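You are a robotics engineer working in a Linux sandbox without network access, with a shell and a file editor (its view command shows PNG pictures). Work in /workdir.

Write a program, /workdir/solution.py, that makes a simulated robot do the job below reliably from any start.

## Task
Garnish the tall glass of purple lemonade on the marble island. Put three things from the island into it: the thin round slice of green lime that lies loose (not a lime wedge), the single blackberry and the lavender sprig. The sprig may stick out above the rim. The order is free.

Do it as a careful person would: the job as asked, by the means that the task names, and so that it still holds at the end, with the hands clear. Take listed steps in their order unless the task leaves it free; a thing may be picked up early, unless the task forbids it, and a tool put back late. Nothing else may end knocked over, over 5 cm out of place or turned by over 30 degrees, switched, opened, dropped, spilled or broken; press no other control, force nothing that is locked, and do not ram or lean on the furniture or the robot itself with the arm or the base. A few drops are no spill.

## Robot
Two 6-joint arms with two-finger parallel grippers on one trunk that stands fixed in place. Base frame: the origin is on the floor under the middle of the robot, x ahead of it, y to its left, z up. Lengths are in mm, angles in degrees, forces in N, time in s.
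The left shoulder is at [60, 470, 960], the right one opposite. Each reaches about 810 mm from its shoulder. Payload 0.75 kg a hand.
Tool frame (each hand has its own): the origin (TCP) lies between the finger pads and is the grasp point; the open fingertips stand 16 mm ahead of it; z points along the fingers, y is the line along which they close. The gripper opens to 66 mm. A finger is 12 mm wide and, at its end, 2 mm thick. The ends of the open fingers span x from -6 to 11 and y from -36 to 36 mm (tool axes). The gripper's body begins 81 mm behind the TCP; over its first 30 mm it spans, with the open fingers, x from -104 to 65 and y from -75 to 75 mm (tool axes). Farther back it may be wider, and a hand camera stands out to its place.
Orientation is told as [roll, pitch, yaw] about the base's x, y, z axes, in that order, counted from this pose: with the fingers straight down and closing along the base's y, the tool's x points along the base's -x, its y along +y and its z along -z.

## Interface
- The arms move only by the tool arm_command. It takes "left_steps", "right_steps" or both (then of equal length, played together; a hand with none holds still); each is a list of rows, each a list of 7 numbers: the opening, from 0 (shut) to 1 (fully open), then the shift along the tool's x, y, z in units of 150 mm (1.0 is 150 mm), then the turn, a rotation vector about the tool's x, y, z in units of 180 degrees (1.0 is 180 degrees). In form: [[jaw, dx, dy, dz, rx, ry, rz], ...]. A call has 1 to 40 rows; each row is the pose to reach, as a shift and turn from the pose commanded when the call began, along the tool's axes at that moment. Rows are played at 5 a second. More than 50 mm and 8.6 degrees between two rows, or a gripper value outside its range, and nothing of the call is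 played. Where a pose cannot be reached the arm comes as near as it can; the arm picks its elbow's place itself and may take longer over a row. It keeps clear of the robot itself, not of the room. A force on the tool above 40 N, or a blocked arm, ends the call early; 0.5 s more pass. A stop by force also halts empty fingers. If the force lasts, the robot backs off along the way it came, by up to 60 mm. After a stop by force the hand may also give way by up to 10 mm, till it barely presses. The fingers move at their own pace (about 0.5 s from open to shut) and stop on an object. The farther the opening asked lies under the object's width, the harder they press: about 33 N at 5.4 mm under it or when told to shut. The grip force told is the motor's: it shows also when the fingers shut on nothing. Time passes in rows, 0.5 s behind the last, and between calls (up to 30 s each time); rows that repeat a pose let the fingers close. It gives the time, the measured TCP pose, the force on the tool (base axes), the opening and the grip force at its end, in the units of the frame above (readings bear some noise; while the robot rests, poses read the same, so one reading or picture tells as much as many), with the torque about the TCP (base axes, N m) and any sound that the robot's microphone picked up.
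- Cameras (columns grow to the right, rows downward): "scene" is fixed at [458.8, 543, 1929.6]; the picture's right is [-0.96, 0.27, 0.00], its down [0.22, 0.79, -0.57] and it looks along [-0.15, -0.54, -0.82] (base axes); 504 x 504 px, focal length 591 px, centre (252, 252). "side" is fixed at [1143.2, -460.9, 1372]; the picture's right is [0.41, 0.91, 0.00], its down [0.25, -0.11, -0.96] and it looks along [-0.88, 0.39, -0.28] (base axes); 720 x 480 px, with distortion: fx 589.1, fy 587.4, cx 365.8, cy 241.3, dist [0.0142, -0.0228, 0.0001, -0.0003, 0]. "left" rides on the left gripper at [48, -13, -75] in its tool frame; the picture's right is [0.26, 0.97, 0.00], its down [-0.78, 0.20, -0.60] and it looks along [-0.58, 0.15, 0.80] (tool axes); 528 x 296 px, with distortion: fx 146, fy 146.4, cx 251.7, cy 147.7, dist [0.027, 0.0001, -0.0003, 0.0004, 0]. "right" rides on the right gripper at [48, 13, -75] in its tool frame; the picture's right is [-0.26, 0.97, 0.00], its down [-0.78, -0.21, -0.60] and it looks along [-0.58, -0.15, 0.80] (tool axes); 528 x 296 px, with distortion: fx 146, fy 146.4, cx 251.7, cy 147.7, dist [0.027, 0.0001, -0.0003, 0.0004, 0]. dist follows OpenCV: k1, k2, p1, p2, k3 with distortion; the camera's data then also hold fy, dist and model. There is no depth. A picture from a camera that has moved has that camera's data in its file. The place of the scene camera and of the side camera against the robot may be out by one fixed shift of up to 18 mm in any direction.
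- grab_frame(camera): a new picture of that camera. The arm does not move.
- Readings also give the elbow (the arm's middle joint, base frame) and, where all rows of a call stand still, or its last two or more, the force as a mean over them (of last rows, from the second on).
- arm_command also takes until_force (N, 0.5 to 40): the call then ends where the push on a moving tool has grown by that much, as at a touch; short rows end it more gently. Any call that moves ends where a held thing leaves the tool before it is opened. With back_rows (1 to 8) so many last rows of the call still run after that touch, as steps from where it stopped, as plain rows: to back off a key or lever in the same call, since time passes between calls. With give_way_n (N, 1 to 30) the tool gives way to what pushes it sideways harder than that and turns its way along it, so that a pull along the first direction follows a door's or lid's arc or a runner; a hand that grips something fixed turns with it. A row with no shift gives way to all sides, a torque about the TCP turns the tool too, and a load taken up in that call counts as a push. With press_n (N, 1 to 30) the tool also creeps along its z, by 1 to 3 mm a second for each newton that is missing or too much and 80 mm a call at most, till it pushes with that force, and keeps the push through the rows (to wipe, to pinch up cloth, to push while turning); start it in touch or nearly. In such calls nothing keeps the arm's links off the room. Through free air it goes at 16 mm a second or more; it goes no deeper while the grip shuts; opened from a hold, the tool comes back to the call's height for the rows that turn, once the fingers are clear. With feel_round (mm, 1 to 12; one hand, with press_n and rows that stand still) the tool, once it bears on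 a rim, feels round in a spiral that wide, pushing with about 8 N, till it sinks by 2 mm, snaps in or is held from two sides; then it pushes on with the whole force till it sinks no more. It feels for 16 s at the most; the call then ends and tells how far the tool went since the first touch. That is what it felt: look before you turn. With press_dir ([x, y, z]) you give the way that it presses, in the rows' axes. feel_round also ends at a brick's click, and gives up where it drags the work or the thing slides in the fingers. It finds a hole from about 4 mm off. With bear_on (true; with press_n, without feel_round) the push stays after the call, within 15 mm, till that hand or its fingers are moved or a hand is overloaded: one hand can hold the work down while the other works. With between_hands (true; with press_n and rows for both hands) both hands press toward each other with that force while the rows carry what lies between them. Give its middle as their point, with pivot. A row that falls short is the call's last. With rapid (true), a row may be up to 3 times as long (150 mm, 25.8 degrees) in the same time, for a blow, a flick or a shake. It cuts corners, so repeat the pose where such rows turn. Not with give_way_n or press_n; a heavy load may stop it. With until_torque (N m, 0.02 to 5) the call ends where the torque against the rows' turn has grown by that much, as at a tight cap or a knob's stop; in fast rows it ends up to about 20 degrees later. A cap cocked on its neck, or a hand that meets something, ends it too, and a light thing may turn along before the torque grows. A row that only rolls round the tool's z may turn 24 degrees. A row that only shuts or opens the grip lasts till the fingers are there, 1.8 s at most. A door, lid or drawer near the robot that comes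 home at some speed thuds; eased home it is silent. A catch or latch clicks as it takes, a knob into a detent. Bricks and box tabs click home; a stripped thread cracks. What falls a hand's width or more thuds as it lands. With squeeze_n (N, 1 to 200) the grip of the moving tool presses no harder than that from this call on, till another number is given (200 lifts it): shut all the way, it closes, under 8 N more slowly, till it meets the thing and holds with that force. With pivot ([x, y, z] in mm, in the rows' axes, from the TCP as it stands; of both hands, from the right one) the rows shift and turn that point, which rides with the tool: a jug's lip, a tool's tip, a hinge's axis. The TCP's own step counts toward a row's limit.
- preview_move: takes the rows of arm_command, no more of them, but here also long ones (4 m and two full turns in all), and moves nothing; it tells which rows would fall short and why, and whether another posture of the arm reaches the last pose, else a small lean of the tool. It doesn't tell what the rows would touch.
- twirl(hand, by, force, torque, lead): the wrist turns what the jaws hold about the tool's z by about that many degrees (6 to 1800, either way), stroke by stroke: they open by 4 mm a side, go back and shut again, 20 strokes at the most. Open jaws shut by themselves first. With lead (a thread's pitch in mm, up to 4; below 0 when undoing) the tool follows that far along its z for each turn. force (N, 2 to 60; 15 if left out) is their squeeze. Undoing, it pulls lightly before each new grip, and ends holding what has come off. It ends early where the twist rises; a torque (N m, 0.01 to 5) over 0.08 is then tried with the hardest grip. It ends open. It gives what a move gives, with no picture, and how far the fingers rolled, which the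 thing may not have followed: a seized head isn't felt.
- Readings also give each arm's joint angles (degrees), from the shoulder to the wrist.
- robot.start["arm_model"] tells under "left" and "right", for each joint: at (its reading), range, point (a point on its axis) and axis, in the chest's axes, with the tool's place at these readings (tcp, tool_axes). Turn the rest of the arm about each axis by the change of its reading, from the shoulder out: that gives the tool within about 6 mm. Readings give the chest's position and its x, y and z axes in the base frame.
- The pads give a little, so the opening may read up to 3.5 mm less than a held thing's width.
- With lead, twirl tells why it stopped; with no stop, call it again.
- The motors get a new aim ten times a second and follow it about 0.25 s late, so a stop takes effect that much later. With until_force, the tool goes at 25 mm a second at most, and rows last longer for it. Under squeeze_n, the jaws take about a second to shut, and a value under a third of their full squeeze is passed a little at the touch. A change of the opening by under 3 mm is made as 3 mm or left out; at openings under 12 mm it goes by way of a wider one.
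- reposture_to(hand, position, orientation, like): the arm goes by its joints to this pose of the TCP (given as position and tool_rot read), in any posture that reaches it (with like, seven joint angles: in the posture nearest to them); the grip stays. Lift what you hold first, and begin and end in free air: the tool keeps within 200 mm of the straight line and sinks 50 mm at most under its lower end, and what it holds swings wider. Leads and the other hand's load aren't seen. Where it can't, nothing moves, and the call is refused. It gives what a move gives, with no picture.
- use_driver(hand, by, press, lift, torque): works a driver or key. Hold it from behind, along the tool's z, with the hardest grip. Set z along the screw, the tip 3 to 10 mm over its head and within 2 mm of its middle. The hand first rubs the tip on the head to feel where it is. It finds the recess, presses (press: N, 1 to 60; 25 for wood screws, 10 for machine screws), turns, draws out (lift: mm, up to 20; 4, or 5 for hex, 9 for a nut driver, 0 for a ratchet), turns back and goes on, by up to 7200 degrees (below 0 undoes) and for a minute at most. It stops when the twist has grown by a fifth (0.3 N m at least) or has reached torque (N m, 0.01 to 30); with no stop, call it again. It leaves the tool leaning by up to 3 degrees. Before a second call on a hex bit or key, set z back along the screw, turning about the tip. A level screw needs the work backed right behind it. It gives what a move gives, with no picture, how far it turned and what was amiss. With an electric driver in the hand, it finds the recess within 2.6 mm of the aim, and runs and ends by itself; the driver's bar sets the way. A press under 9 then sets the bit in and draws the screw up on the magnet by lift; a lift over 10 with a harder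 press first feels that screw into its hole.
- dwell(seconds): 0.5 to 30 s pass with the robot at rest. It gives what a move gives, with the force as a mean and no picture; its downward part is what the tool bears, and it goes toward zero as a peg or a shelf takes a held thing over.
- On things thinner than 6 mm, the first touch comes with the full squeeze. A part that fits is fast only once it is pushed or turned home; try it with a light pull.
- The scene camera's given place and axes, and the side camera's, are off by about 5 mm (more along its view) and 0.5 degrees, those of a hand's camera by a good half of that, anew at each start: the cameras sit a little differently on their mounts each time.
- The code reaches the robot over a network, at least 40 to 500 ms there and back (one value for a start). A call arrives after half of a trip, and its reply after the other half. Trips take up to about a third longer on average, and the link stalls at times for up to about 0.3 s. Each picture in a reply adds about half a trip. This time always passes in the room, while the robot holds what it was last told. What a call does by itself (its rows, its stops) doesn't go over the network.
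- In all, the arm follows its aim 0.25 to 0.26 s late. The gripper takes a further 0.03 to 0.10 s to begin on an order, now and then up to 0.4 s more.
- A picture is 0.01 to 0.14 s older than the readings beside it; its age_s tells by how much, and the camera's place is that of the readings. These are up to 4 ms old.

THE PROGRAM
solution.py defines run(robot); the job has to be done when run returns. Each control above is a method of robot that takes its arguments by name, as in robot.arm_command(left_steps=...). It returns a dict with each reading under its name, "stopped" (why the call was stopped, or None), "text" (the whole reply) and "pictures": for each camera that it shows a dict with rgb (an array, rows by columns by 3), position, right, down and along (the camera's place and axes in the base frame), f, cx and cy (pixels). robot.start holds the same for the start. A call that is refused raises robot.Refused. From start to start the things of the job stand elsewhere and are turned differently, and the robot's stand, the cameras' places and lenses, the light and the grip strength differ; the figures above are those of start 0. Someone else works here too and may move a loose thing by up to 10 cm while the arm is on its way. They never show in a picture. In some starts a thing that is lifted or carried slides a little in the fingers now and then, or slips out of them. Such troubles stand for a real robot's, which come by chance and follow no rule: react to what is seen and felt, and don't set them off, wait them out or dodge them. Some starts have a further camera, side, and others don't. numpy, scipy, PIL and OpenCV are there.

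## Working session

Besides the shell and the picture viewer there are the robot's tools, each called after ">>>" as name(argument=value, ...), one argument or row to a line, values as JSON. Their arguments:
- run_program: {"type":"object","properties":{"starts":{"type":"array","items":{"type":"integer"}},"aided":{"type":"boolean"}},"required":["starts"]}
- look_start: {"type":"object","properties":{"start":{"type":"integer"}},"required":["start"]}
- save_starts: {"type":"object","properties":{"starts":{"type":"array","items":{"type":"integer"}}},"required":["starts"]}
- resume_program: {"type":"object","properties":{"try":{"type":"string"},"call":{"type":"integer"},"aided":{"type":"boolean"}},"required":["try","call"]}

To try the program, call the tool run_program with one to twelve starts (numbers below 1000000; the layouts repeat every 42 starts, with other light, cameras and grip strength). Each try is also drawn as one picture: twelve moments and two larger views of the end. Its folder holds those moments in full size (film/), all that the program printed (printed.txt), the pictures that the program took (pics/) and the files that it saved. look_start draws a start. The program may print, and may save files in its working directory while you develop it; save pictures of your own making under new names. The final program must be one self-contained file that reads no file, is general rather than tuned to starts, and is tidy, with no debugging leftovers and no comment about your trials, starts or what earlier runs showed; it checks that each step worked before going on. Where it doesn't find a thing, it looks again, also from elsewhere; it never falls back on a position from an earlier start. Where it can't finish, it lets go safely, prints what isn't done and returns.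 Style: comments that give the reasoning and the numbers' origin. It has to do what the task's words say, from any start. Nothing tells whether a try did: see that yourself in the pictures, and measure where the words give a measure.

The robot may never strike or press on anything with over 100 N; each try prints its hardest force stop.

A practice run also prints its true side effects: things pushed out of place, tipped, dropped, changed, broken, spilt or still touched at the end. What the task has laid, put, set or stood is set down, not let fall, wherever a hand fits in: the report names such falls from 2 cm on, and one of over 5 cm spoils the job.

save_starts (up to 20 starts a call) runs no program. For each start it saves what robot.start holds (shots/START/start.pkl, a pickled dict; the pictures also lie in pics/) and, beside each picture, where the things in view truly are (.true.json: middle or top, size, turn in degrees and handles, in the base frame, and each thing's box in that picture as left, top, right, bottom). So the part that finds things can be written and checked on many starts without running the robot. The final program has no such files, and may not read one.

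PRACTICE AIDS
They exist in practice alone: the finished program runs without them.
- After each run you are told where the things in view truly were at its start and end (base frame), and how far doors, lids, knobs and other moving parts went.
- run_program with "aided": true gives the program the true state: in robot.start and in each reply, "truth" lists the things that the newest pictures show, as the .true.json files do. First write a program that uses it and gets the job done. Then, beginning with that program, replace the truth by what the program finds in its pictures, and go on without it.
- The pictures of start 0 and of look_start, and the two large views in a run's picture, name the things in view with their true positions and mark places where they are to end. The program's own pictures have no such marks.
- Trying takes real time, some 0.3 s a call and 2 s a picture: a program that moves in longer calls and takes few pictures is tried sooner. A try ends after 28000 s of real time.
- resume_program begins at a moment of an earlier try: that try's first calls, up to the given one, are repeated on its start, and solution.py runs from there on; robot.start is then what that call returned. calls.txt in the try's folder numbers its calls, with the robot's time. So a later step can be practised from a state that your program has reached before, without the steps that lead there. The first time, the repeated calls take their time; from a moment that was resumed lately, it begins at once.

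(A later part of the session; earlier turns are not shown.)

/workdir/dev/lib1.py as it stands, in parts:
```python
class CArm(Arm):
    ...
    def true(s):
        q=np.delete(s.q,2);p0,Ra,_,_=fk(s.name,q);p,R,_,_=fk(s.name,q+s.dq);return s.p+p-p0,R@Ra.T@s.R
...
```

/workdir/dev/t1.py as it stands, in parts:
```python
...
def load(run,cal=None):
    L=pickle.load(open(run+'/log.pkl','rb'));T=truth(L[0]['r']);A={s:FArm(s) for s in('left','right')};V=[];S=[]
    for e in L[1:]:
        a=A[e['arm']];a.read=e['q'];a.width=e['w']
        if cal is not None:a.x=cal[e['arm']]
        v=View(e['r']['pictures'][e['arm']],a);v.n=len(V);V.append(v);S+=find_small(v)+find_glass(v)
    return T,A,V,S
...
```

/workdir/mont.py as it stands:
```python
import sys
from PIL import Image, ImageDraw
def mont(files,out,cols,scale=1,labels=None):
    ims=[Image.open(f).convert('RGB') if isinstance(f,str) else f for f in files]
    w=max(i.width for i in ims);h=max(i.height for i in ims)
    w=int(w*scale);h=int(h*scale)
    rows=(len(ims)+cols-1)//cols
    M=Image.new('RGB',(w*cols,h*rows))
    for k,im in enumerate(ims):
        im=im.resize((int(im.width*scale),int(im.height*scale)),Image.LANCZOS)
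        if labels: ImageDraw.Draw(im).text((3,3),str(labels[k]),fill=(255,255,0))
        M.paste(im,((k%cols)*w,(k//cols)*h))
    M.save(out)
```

```bash
cd /workdir/dev; cat des.py; cat des2.py; python3 -c "
import json
d=json.load(open('/workdir/shots/0/pics/000_scene.true.json')) if False else None
"; ls /workdir/shots/0 /workdir/shots/0/pics /workdir/runs/008_start23 /workdir/runs/008_start23/pics; cat /workdir/runs/008_start23/dbg.txt | cut -c1-260 | head -60
```

```text
exec(open('a1.py').read())
from lay import T_of,STARTS
np.set_printoptions(precision=2,suppress=True,linewidth=170)
rng=np.random.default_rng(0)
def cam(side):
    s=1 if side=='left' else -1
    M=np.array([[.26*s,.97,0],[-.78,.2*s,-.6],[-.58,.15*s,.8]]).T;u,_,v=np.linalg.svd(M);return np.array([48,-13*s,-75.]),u@v
def mask(side,w=66):
    ct,Rt=cam(side);M=np.zeros((296,528),np.uint8)
    for s in(-1,1):
        P=np.array([(x,s*(w/2+y),z) for x,y,z in[(-3,0,17),(10,0,17),(10,3,17),(24,26,-30),(27,27,-47),(-28,0,-80),(20,44,-78)]],float)
        Y=(P-ct)@Rt;uv=Y[:,:2]/np.maximum(Y[:,2:],3)*146+[251.7,147.7]
        cv2.fillConvexPoly(M,cv2.convexHull(uv.astype(np.int32)),1)
    M[:1]=M[-1:]=1;M[:,:1]=M[:,-1:]=1
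    return cv2.distanceTransform(1-M,cv2.DIST_L2,3)
MK={s:mask(s) for s in('left','right')}
def campose(side,q,x):
    p,R,e=forward(side,q+x[:6]);ct,Rt=cam(side)
    return p+R@(ct+x[6:9]),R@Rotation.from_rotvec(x[9:12],degrees=True).as_matrix()@Rt
def see(side,q,X,r):
    c,R=campose(side,q,np.zeros(12));Y=(X-c)@R;d=np.linalg.norm(Y,axis=-1)
    uv=Y[...,:2]/np.maximum(Y[...,2:],1);uv=uv*(1+.027*np.minimum((uv**2).sum(-1,keepdims=True),9))*146+[251.7,147.7]
    u=np.clip(uv[...,0],0,527).astype(int);v=np.clip(uv[...,1],0,295).astype(int)
    return (MK[side][v,u]>r*146/d+3)&(d<520)&((c[2]-X[...,2])/d>.4)
LM=[]
for s in STARTS:
    T=T_of(s);t=T['lavender sprig'];g=T['tall cocktail glass']['centre']
    LM.append([T['blackberry']['centre'],T['lime slice']['centre'],np.array(t['centre'])+turn(2,t['yaw'])@[70,1,-2],[g[0],g[1],1020]])
LM=np.array(LM,float);RAD=np.array([14,22,28,45]);SIG=np.array([.15,.15,.25,.35])
def occl(c,L):
    g=L[:,3,:2];out=np.zeros((len(L),4),bool)
    for k in range(3):
        t=np.linspace(0,1,30)[:,None,None];P=L[:,k]+t*(c-L[:,k]);out[:,k]=((np.linalg.norm(P[...,:2]-g,axis=-1)<50)&(P[...,2]<1075)).any(0)
    return out
def info(side,q):
    vis=see(side,q,LM,RAD)&~occl(campose(side,q,np.zeros(12))[0],LM)
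    f=lambda x,L:(lambda c,R:unit((L-c)@R))(*campose(side,q,x))
    y0=f(np.zeros(12),LM);J=np.zeros((len(LM),4,3,36));o=0 if side=='left' else 12
    for k in range(12): J[...,o+k]=(f(np.eye(12)[k]*.01,LM)-y0)/.01
    for k in range(3):
        D=(f(np.zeros(12),LM+np.eye(3)[k]*.01)-y0)/.01
        for m in range(4): J[:,m,:,24+3*m+k]=D[:,m]
    J=np.degrees(J)*(vis/SIG)[...,None,None];J=J.reshape(len(LM),12,36)
    return flip(J)@J,vis
pr=np.r_[np.tile([1.5,1.2,1.2,4,2,1.5,2,2,2.5,.3,.3,.3],2),300,300,1,300,300,.5,300,300,20,300,300,3]
# error of hand-minus-thing at grasp and release poses
G=np.zeros((len(LM),5,3,36))
for n,L in enumerate(LM):
    for i,(side,m,tilt) in enumerate((('left',0,20),('left',1,20),('left',3,35),('right',2,15),('right',3,60))):
        X=L[m]+[0,0,15 if m<3 else 65];d=X-SHOULDER[side]
        for t in range(tilt,80,5):
            q=inverse(side,X,aim(np.degrees(np.arctan2(d[1],d[0])),t))
            if np.isfinite(q).all():break
        o=0 if side=='left' else 12
        for k in range(6): G[n,i,:,o+k]=(forward(side,q+np.eye(6)[k]*.01)[0]-forward(side,q)[0])/.01
        G[n,i,:,24+3*m:27+3*m]=-np.eye(3)
def err(I):
    C=np.linalg.inv(I+np.diag(pr**-2.));return np.sqrt(np.einsum('nikp,npq,nikq->ni',G,C,G))
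def cand(side):
    s=1 if side=='left' else -1
    while True:
        p=np.array([rng.integers(26,47)*10,s*rng.integers(6,43)*10,rng.integers(112,125)*10.]);a=(rng.integers(-12,13)*10.,rng.integers(-2,5)*10.,rng.integers(-4,5)*10.)
        R=aim(*a);q=inverse(side,p,R)
        if np.isfinite(q).all() and (q>LIMITS[0]+12).all() and (q<LIMITS[1]-12).all() and q[4]>25 and q[2]>35 and abs(q[3])<70 and abs(q[5])<100 and R[2,2]<-.7: return p,a,q
if __name__=='__main__':
    gx,gy=np.meshgrid(np.arange(290,631,20),np.arange(-530,451,20));A=np.stack([gx,gy,gx*0+922],-1).reshape(-1,3).astype(float)
    C={}
    for side in('left','right'):
        C[side]=[]
        for k in range(700):
            p,a,q=cand(side);I,vis=info(side,q);C[side].append((p,a,q,I,vis,see(side,q,A,20)))
    def cost(S):
        e=err(sum(c[3] for c in S));cov=sum(c[5].astype(int) for c in S);v=sum(c[4].astype(int) for c in S)
        return np.sqrt((e**2*[1,1,1,.6,.15]).mean())+3*np.mean(np.maximum(4-cov,0)**2)/4+np.mean(np.maximum(5-v,0)**2)*.3
    for N in(6,7):
        sides=['left']*N+['right']*N;S=[C[s][k] for k,s in enumerate(sides)]
        for it in range(3):
            for k,s in enumerate(sides):
                S[k]=min(C[s],key=lambda c:cost(S[:k]+[c]+S[k+1:]) if not any(c is o for o in S[:k]+S[k+1:]) else 1e9)
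        e=err(sum(c[3] for c in S));print(N,cost(S),e.mean(0),e.max(0),np.bincount(sum(c[5].astype(int) for c in S)),sum(c[4].astype(int) for c in S).min(0))
        for s,c in zip(sides,S):print(s,c[0],c[1],c[2].round(),c[4].mean(0))
from des import *
import itertools
gx,gy=np.meshgrid(np.arange(290,631,20),np.arange(-530,451,20));A=np.stack([gx,gy,gx*0+922],-1).reshape(-1,3).astype(float)
HP=np.array([(x,y,16) for x in(-3,10) for y in(-36,36)]+[(x,y,-81) for x in(-110,65) for y in(-75,75)],float)
low=lambda q:(lambda p,R,e:(p[...,None,2]+(R@HP.T)[...,2,:]).min())(*forward('left',q))
C=[]
while len(C)<1200:
    p,a,q=cand('left')
    if low(q)<1112 or p[1]<90 or (p[0]>420 and p[1]>300):continue
    I,v=info('left',q);I2,v2=info('right',q)
    C.append((p,a,q,I+I2,v.astype(int)+v2,see('left',q,A,20).astype(int)+see('right',q,A,20)))
def cost(S):
    e=err(sum(c[3] for c in S));cov=sum(c[5] for c in S);v=sum(c[4] for c in S)
    return np.sqrt((e**2*[1,1,1,.6,.15]).mean())+3*np.mean(np.maximum(4-cov,0)**2)/4+np.mean(np.maximum(5-v,0)**2)*.3
S=C[:8]
for it in range(3):
    for k in range(8): S[k]=min(C,key=lambda c:cost(S[:k]+[c]+S[k+1:]) if not any(c is o for o in S[:k]+S[k+1:]) else 1e9)
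e=err(sum(c[3] for c in S));print(cost(S),e.mean(0),e.max(0),np.bincount(sum(c[5] for c in S)),sum(c[4] for c in S).min(0))
q0=np.array([0,-19.2,90.8,0,108.9,0]);Q=[q0]+[c[2] for c in S];t=np.linspace(0,1,20)[:,None]
D=np.array([[np.abs(a-b).max()+np.abs(a-b)[0]+1000*(low(a+t*(b-a))<1106) for b in Q] for a in Q])
o=min(itertools.permutations(range(1,9)),key=lambda o:D[(0,)+o,o+(0,)].sum());print(D[(0,)+o,o+(0,)])
for k in o: c=S[k-1];print(tuple(int(x) for x in(*c[0],*c[1])),',#',c[2].round(),c[4].mean(0),round(low(c[2])))
/workdir/runs/008_start23:
calls.txt
dbg.txt
film
film.png
log.pkl
pics
printed.txt
solution.py

/workdir/runs/008_start23/pics:
000_left.json
000_left.png
000_right.json
000_right.png
000_scene.json
000_scene.png
000_side.json
000_side.png
010_right.json
010_right.png
014_right.json
014_right.png
017_right.json
017_right.png
018_side.json
018_side.png
020_right.json
020_right.png
021_side.json
021_side.png
024_right.json
024_right.png
025_side.json
025_side.png
029_right.json
029_right.png
030_left.json
030_left.png
031_side.json
031_side.png
032_scene.json
032_scene.png
035_right.json
035_right.png
036_left.json
036_left.png
037_side.json
037_side.png
043_right.json
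043_right.png
044_left.json
044_left.png
045_side.json
045_side.png
049_left.json
049_left.png
050_side.json
050_side.png
054_right.json
054_right.png
055_left.json
055_left.png
056_side.json
056_side.png
057_scene.json
057_scene.png

/workdir/shots/0:
pics
start.pkl

/workdir/shots/0/pics:
000_left.json
000_left.png
000_left.true.json
000_right.json
000_right.png
000_right.true.json
000_scene.json
000_scene.png
000_scene.true.json
000_side.json
000_side.png
000_side.true.json
left to [ 386.  218. 1180.] err [-0.3  0.4 -4.2] dq [ 0.2  0.2  0.1 -0.7  0.3  0.5] [1 1 1 1 0 0] w 66.0 0.1 F [-0.6, 2.0, 4.6] t 5.9 4.0
grip 36.0 0.0 1.0
right to [ 350. -300. 1130.] err [ 1.1 -0.3  0.8] dq [-0.1  0.1 -0.2 -0.  -0.  -0.2] [1 1 0 1 0 0] w 36.0 0.1 F [-6.3, -4.9, -2.9] t 12.0 2.9
right to [ 391.9 -138.8 1052.7] err [-1.  -1.6 -4. ] dq [ 0.  -0.2  1.  -0.2 -0.4 -0.1] [1 1 0 0 1 1] w 36.0 0.1 F [-13.7, -14.7, -8.8] t 14.3 2.0
right to [ 411.9 -118.8  982.7] err [-2.   2.1 -5.3] dq [ 0.3  0.7 -0.1  0.2  0.1  0.2] [1 1 1 1 0 0] w 36.0 0.0 F [1.2, 1.6, 6.6] t 15.7 1.3
right to [ 411.9 -118.8  947.7] err [ 0.5 -2.  -4. ] dq [-0.1  0.2  0.5 -0.2 -0.3  0. ] [0 1 1 0 0 0] w 36.0 0.1 F [-4.6, -3.9, 1.2] t 17.1 1.4
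right to [ 411.9 -118.8  932.7] err [-1.3  0.5  0.2] dq [ 0.1  0.  -0.1  0.2  0.3  0.1] [1 1 1 1 0 0] w 36.0 0.1 F [2.3, 1.6, 5.8] t 18.5 1.4
   true down [ 410.6 -118.3  932.9] [('lime', [480.0, 301.0, 919.0], -6.0, 0, [-419.0, 54.0, 50.0]), ('blac', [416.0, 256.0, 927.0], -146.0, 0, [-358.0, 102.0, 37.0]), ('lave', [423.0, -181.0, 927.0], 96.0, 160, [57.0, -30.0, 1.0])] [446.0, 28.0, 994.0] [[451.
grip 10.5 3.7 4.8
   true shut [ 411.6 -118.8  931.4] [('lime', [480.0, 301.0, 919.0], -6.0, 0, [-419.0, 54.0, 49.0]), ('blac', [416.0, 256.0, 927.0], -146.0, 0, [-359.0, 102.0, 35.0]), ('lave', [426.0, -182.0, 925.0], 96.0, 151, [57.0, -32.0, 2.0])] [446.0, 28.0, 994.0] [[451.
tip in hand [161.9 -44.9   2.5]
right to [ 411.9 -118.8  962.7] err [-0.9  2.1 -7.6] dq [ 0.3  1.1 -0.4 -0.   0.2  0.3] [1 0 0 1 1 1] w 10.4 3.8 F [0.2, -1.4, -8.5] t 24.8 2.6
   true lift [ 410.9 -116.7  955.1] [('lime', [480.0, 301.0, 919.0], -6.0, 0, [-416.0, 53.0, 67.0]), ('blac', [416.0, 256.0, 927.0], -146.0, 0, [-355.0, 102.0, 55.0]), ('lave', [425.0, -179.0, 950.0], 96.0, 150, [56.0, -31.0, 1.0])] [446.0, 28.0, 994.0] [[451.
right to [ 350. -250. 1120.] err [-1.2 -0.9  2.6] dq [ 0.  -0.4 -0.  -0.1  0.1 -0.1] [0 0 0 1 1 0] w 10.4 2.7 F [1.4, 2.5, -6.5] t 28.1 3.7
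   true lift [ 348.8 -250.9 1122.6] [('lime', [480.0, 301.0, 919.0], -6.0, 0, [-493.0, 32.0, 345.0]), ('blac', [416.0, 256.0, 927.0], -146.0, 0, [-436.0, 81.0, 321.0]), ('lave', [365.0, -313.0, 1105.0], 96.0, 153, [58.0, -33.0, 3.0])] [446.0, 28.0, 994.0] [[42
[ 40.9  14.5  71.9  92.9  36.4 -77.3] [  41.3   21.8   89.   121.5   43.6 -114. ]
right to [ 310.3 -112.3 1270. ] err [-1.6  0.5 -0.2] dq [ 0.2 -0.1 -0.  -0.6 -0.2  0.4] [1 0 1 1 0 0] w 10.4 3.4 F [12.5, 8.0, 4.9] t 33.4 5.0
   true up [ 308.6 -111.8 1269.8] [('lime', [480.0, 301.0, 919.0], -6.0, 0, [356.0, -161.0, 412.0]), ('blac', [416.0, 256.0, 927.0], -146.0, 0, [356.0, -107.0, 355.0]), ('lave', [328.0, -110.0, 1207.0], 167.0, 95, [57.0, -32.0, 1.0])] [446.0, 28.0, 994.0] [[42
right to [ 430.3    7.7 1270. ] err [0.3 0.1 0.6] dq [-0.   0.  -0.1  0.2 -0.1 -0.2] [1 1 0 0 0 1] w 10.4 2.9 F [-11.8, -13.5, -6.0] t 35.6 2.4
   true over [ 430.6    7.7 1270.5] [('lime', [480.0, 301.0, 919.0], -6.0, 0, [369.0, -68.0, 267.0]), ('blac', [416.0, 256.0, 927.0], -146.0, 0, [368.0, -14.0, 210.0]), ('lave', [448.0, 12.0, 1208.0], 168.0, 95, [58.0, -30.0, 3.0])] [446.0, 28.0, 994.0] [[427.
right to [ 432.5   10.6 1235.1] err [-0.6  0.4  0.7] dq [ 0.1 -0.1 -0.   0.  -0.1 -0. ] [1 1 1 1 1 0] w 10.4 3.3 F [0.5, 1.1, 6.1] t 37.8 2.1
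   true 5 [ 431.9   11.  1235.9] [('lime', [480.0, 301.0, 919.0], -6.0, 0, [335.0, -60.0, 267.0]), ('blac', [416.0, 256.0, 927.0], -146.0, 0, [334.0, -6.0, 210.0]), ('lave', [450.0, 14.0, 1174.0], 168.0, 95, [57.0, -30.0, 2.0])] [446.0, 28.0, 994.0] [[427.0, 3
right to [ 434.1   12.6 1210.3] err [-0.2  0.5 -1.7] dq [ 0.1 -0.   0.3  0.4 -0.2 -0.3] [1 1 1 1 1 0] w 10.4 2.9 F [-4.2, -3.2, 1.9] t 39.7 2.3
   true 30 [ 433.9   13.2 1208.6] [('lime', [480.0, 301.0, 919.0], -6.0, 0, [308.0, -53.0, 267.0]), ('blac', [416.0, 256.0, 927.0], -146.0, 0, [307.0, 1.0, 210.0]), ('lave', [451.0, 16.0, 1147.0], 167.0, 95, [57.0, -30.0, 2.0])] [446.0, 28.0, 994.0] [[427.0, 3
right to [ 435.7   14.7 1185.4] err [-0.8  0.5  0.3] dq [ 0.2 -0.1  0.2  0.6 -0.2 -0.6] [1 1 1 1 1 0] w 10.4 3.5 F [0.7, 1.7, 4.9] t 41.5 2.5
   true 55 [ 434.9   15.2 1185.7] [('lime', [480.0, 301.0, 919.0], -6.0, 0, [287.0, -46.0, 266.0]), ('blac', [416.0, 256.0, 927.0], -146.0, 0, [286.0, 8.0, 208.0]), ('lave', [452.0, 19.0, 1124.0], 168.0, 95, [57.0, -29.0, 2.0])] [446.0, 28.0, 994.0] [[448.0, 7
right to [ 437.3   16.8 1160.6] err [-0.1 -0.3  1. ] dq [-0.1  0.  -0.1 -0.2  0.2  0.5] [0 1 1 1 1 0] w 10.4 3.7 F [0.8, 2.2, 6.7] t 43.2 3.0
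   true 80 [ 437.2   16.5 1161.6] [('lime', [480.0, 301.0, 919.0], -6.0, 0, [263.0, -42.0, 266.0]), ('blac', [416.0, 256.0, 927.0], -146.0, 0, [262.0, 13.0, 209.0]), ('lave', [454.0, 20.0, 1100.0], 168.0, 95, [57.0, -29.0, 2.0])] [446.0, 28.0, 994.0] [[448.0, 
right to [ 438.6   18.4 1140.7] err [0.5 0.2 0.6] dq [-0.   0.1 -0.2  0.   0.1 -0.1] [1 1 1 1 1 0] w 10.4 2.8 F [2.4, 0.9, 6.6] t 44.8 2.7
   true 100 [ 439.1   18.6 1141.3] [('lime', [480.0, 301.0, 919.0], -6.0, 0, [244.0, -33.0, 265.0]), ('blac', [416.0, 256.0, 927.0], -146.0, 0, [243.0, 21.0, 208.0]), ('lave', [456.0, 23.0, 1079.0], 168.0, 95, [58.0, -29.0, 3.0])] [446.0, 28.0, 994.0] [[448.0,
right to [ 439.5   19.7 1125.8] err [ 0.2 -0.1 -0.8] dq [ 0.   0.1  0.1  0.4  0.1 -0.6] [1 1 1 1 1 0] w 10.4 3.6 F [1.6, 0.8, 6.1] t 46.1 2.3
   true 115 [ 439.8   19.6 1125. ] [('lime', [480.0, 301.0, 919.0], -6.0, 0, [228.0, -29.0, 265.0]), ('blac', [416.0, 256.0, 927.0], -146.0, 0, [227.0, 25.0, 208.0]), ('lave', [458.0, 23.0, 1063.0], 168.0, 95, [57.0, -30.0, 2.0])] [446.0, 28.0, 994.0] [[447.0,
grip 34.4 0.0 2.3
   true open [ 438.9   19.9 1123.8] [('lime', [480.0, 301.0, 919.0], -6.0, 0, [225.0, -32.0, 267.0]), ('blac', [416.0, 256.0, 927.0], -146.0, 0, [225.0, 22.0, 210.0]), ('lave', [447.0, 6.0, 1025.0], -158.0, 77, [93.0, -33.0, -19.0])] [446.0, 28.0, 994.0] [[446
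   true dwell [ 439.1   20.1 1122.7] [('lime', [480.0, 301.0, 919.0], -6.0, 0, [223.0, -32.0, 267.0]), ('blac', [416.0, 256.0, 927.0], -146.0, 0, [223.0, 22.0, 210.0]), ('lave', [447.0, 6.0, 1025.0], -158.0, 77, [91.0, -33.0, -19.0])] [446.0, 28.0, 994.0] [[44
right to [ 423.9  -48.  1117.1] err [ 1.1  1.3 -7.2] dq [-0.   0.7 -0.  -0.4 -0.1  0.4] [0 0 1 0 1 0] w 34.4 0.0 F [13.4, 11.6, -3.1] t 52.2 4.1
   true back [ 425.   -46.8 1109.9] [('lime', [480.0, 301.0, 919.0], -6.0, 0, [211.0, -31.0, 339.0]), ('blac', [416.0, 256.0, 927.0], -146.0, 0, [212.0, 23.0, 282.0]), ('lave', [448.0, 6.0, 1025.0], -154.0, 76, [83.0, -32.0, 51.0])] [446.0, 28.0, 994.0] [[447.
   true dwell [ 424.6  -47.  1110.2] [('lime', [480.0, 301.0, 919.0], -6.0, 0, [211.0, -32.0, 339.0]), ('blac', [416.0, 256.0, 927.0], -146.0, 0, [213.0, 22.0, 282.0]), ('lave', [447.0, 6.0, 1025.0], -155.0, 76, [83.0, -32.0, 51.0])] [446.0, 28.0, 994.0] [[447
```

View /workdir/start0/pics/000_scene.png

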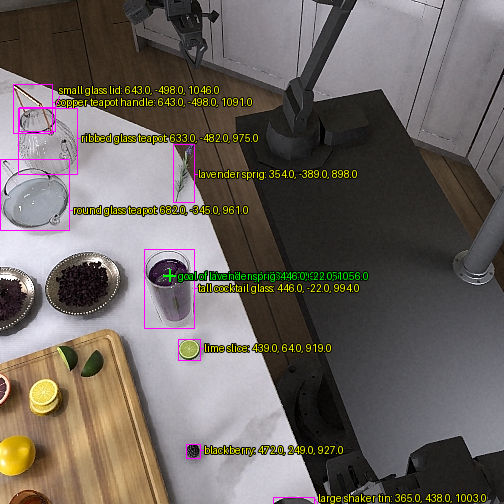

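```bash
cd /workdir; python3 -c "
from mont import mont
p='runs/008_start23/pics/'
f=['010_right','014_right','020_right','024_right','029_right','030_left','036_left','044_left','055_left']
mont([p+x+'.png' for x in f],'m1.png',3,1.2,f)
"; python3 dev/lay.py 2>/dev/null | head -5; cd dev; python3 lay.py | cut -c1-190
```

```text
lime slice [ 21. 238.] [40.0, 39.0, 8.0] [915.0, 923.0] -56.0
tall cocktail glass [0. 0.] [80.0, 80.0, 158.0] [915.0, 1073.0] 90.0
blackberry [ 25. 101.] [21.0, 21.0, 24.0] [915.0, 939.0] 52.0
lavender sprig [ -20. -204.] [205.0, 33.0, 39.0] [902.0, 952.0] 105.0
large shaker tin [-81. 460.] [93.0, 93.0, 175.0] [915.0, 1090.0] 90.0
small glass jug [ -8. 576.] [120.0, 92.0, 67.0] [915.0, 982.0] 90.0
copper teapot handle [ 197. -476.] None None None
small shaker tin [150. 535.] [86.0, 86.0, 124.0] [915.0, 1039.0] 90.0
small glass lid [ 197. -476.] [76.0, 76.0, 30.0] [1031.0, 1061.0] 90.0
ribbed glass teapot [ 187. -460.] [155.0, 118.0, 120.0] [915.0, 1035.0] 123.0
sugar syrup cup [195. 378.] [87.0, 87.0, 56.0] [937.0, 993.0] 90.0
black napkin [132. 648.] None None None
wide glass lid [163. 638.] [96.0, 96.0, 36.0] [917.0, 954.0] 90.0
long bar spoon [161. 695.] [298.0, 27.0, 14.0] [914.0, 929.0] -175.0
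0 [446. -22.] [26, 271] 467 [-7, 86] 555 | head [-112. -426.] r 275 rel yaw -138 [205.0, 33.0, 39.0] [868.0, 928.0] 33
1 [446.  28.] [25, 101] 534 [21, 238] 455 | head [ -41. -145.] r 493 rel yaw 38 [205.0, 33.0, 39.0] [902.0, 952.0] 160
2 [446.  28.] [-6, 78] 526 [16, 252] 444 | head [  16. -199.] r 501 rel yaw 18 [205.0, 33.0, 39.0] [902.0, 952.0] 160
3 [496.  78.] [-65, 132] 453 [-85, 46] 492 | head [ -15. -465.] r 428 rel yaw -99 [205.0, 33.0, 39.0] [902.0, 952.0] 160
4 [446.  28.] [-43, 147] 452 [4, 239] 439 | head [ -61. -373.] r 348 rel yaw -133 [205.0, 33.0, 39.0] [902.0, 952.0] 160
5 [396.  28.] [7, 305] 369 [-78, 121] 411 | head [ -88. -384.] r 273 rel yaw -134 [205.0, 33.0, 39.0] [902.0, 952.0] 160
6 [446.  78.] [-65, 98] 435 [-50, 254] 363 | head [  12. -344.] r 447 rel yaw -84 [205.0, 33.0, 39.0] [902.0, 952.0] 160
7 [446.  28.] [-16, 312] 392 [-81, 81] 472 | head [  12. -331.] r 431 rel yaw -62 [205.0, 33.0, 39.0] [886.0, 947.0] 117
8 [446.  28.] [14, 207] 463 [-20, 90] 507 | head [ -20. -471.] r 366 rel yaw -102 [205.0, 33.0, 39.0] [902.0, 952.0] 160
9 [446. -22.] [7, 328] 425 [22, 244] 477 | head [ -81. -192.] r 398 rel yaw 131 [205.0, 33.0, 39.0] [902.0, 952.0] 160
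10 [546.  28.] [14, 268] 529 [-18, 130] 562 | head [  -8. -436.] r 481 rel yaw -90 [205.0, 33.0, 39.0] [902.0, 952.0] 160
11 [496. -22.] [-68, 243] 444 [22, 196] 545 | head [  48. -172.] r 557 rel yaw 53 [205.0, 33.0, 39.0] [902.0, 952.0] 160
13 [496. -22.] [-80, 262] 423 [-18, 266] 475 | head [  20. -372.] r 462 rel yaw -56 [205.0, 33.0, 39.0] [902.0, 952.0] 159
14 [496. -22.] [-24, 235] 485 [-50, 101] 549 | head [   8. -365.] r 451 rel yaw -90 [205.0, 33.0, 39.0] [902.0, 952.0] 160
15 [446.  28.] [-15, 194] 446 [-73, 91] 470 | head [-100. -329.] r 331 rel yaw -132 [205.0, 33.0, 39.0] [902.0, 952.0] 160
16 [446.  28.] [-75, 186] 402 [1, 110] 509 | head [ -16. -205.] r 471 rel yaw 72 [205.0, 33.0, 39.0] [902.0, 952.0] 160
17 [396. -22.] [17, 292] 405 [-11, 240] 411 | head [   1. -143.] r 454 rel yaw 20 [205.0, 33.0, 39.0] [902.0, 952.0] 160
18 [396.  78.] [-18, 231] 356 [-72, 102] 392 | head [  68. -164.] r 557 rel yaw 15 [205.0, 33.0, 39.0] [902.0, 952.0] 160
19 [396. -22.] [-68, 62] 506 [-83, 126] 444 | head [   8. -159.] r 448 rel yaw 8 [205.0, 33.0, 39.0] [902.0, 952.0] 160
20 [496.  78.] [-54, 159] 447 [-10, 248] 449 | head [ -63. -239.] r 484 rel yaw 117 [205.0, 33.0, 39.0] [902.0, 952.0] 160
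21 [496.  28.] [-76, 90] 503 [6, 86] 567 | head [ -12. -141.] r 554 rel yaw 47 [205.0, 33.0, 39.0] [902.0, 952.0] 160
22 [496. -22.] [-35, 72] 580 [-85, 53] 562 | head [  49. -120.] r 585 rel yaw 9 [205.0, 33.0, 39.0] [902.0, 952.0] 160
23 [446.  28.] [-30, 228] 415 [34, 273] 452 | head [ -34. -148.] r 496 rel yaw 30 [205.0, 33.0, 39.0] [902.0, 952.0] 160
24 [396.  78.] [-52, 261] 312 [2, 269] 359 | head [ -16. -212.] r 463 rel yaw 56 [205.0, 33.0, 39.0] [902.0, 952.0] 160
25 [496. -22.] [-25, 123] 552 [24, 196] 547 | head [  49. -190.] r 549 rel yaw 0 [205.0, 33.0, 39.0] [902.0, 952.0] 160
26 [446.  28.] [1, 293] 414 [13, 82] 537 | head [ -87. -319.] r 348 rel yaw -166 [205.0, 33.0, 39.0] [902.0, 952.0] 160
27 [396.  78.] [11, 259] 371 [-15, 101] 433 | head [  63. -177.] r 545 rel yaw 23 [205.0, 33.0, 39.0] [902.0, 952.0] 160
28 [446.  78.] [1, 274] 404 [-39, 95] 456 | head [ -61. -346.] r 383 rel yaw -162 [205.0, 33.0, 39.0] [902.0, 952.0] 160
29 [496.  28.] [0, 284] 463 [-84, 77] 507 | head [ -77. -405.] r 370 rel yaw -118 [205.0, 33.0, 39.0] [902.0, 952.0] 160
30 [446. -22.] [-6, 299] 426 [-24, 114] 523 | head [ -77. -276.] r 353 rel yaw 164 [205.0, 33.0, 39.0] [902.0, 952.0] 160
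31 [446.  78.] [31, 303] 426 [6, 192] 440 | head [-55. -67.] r 584 rel yaw 68 [205.0, 33.0, 39.0] [902.0, 952.0] 160
32 [446.  28.] [-83, 248] 359 [19, 254] 446 | head [  10. -353.] r 421 rel yaw -129 [205.0, 33.0, 39.0] [902.0, 952.0] 160
33 [396.  28.] [17, 300] 380 [-69, 148] 397 | head [ -15. -214.] r 428 rel yaw 32 [205.0, 33.0, 39.0] [902.0, 952.0] 160
34 [446. -22.] [-77, 300] 363 [-82, 184] 432 | head [ -29. -420.] r 357 rel yaw -104 [205.0, 33.0, 39.0] [902.0, 952.0] 160
35 [446.  78.] [-18, 157] 436 [-81, 98] 423 | head [ -20. -173.] r 523 rel yaw 68 [205.0, 33.0, 39.0] [902.0, 952.0] 160
36 [396.  78.] [-21, 84] 440 [-71, 108] 388 | head [   0. -443.] r 352 rel yaw -91 [205.0, 33.0, 39.0] [902.0, 952.0] 160
37 [396.  78.] [-29, 79] 438 [-49, 143] 379 | head [  56. -188.] r 532 rel yaw 36 [205.0, 33.0, 39.0] [902.0, 952.0] 160
38 [496.  78.] [-81, 217] 395 [22, 269] 474 | head [ -48. -226.] r 504 rel yaw 80 [205.0, 33.0, 39.0] [902.0, 952.0] 160
39 [446.  78.] [-15, 190] 422 [33, 116] 501 | head [ -34. -470.] r 360 rel yaw -131 [205.0, 33.0, 39.0] [902.0, 952.0] 160
```

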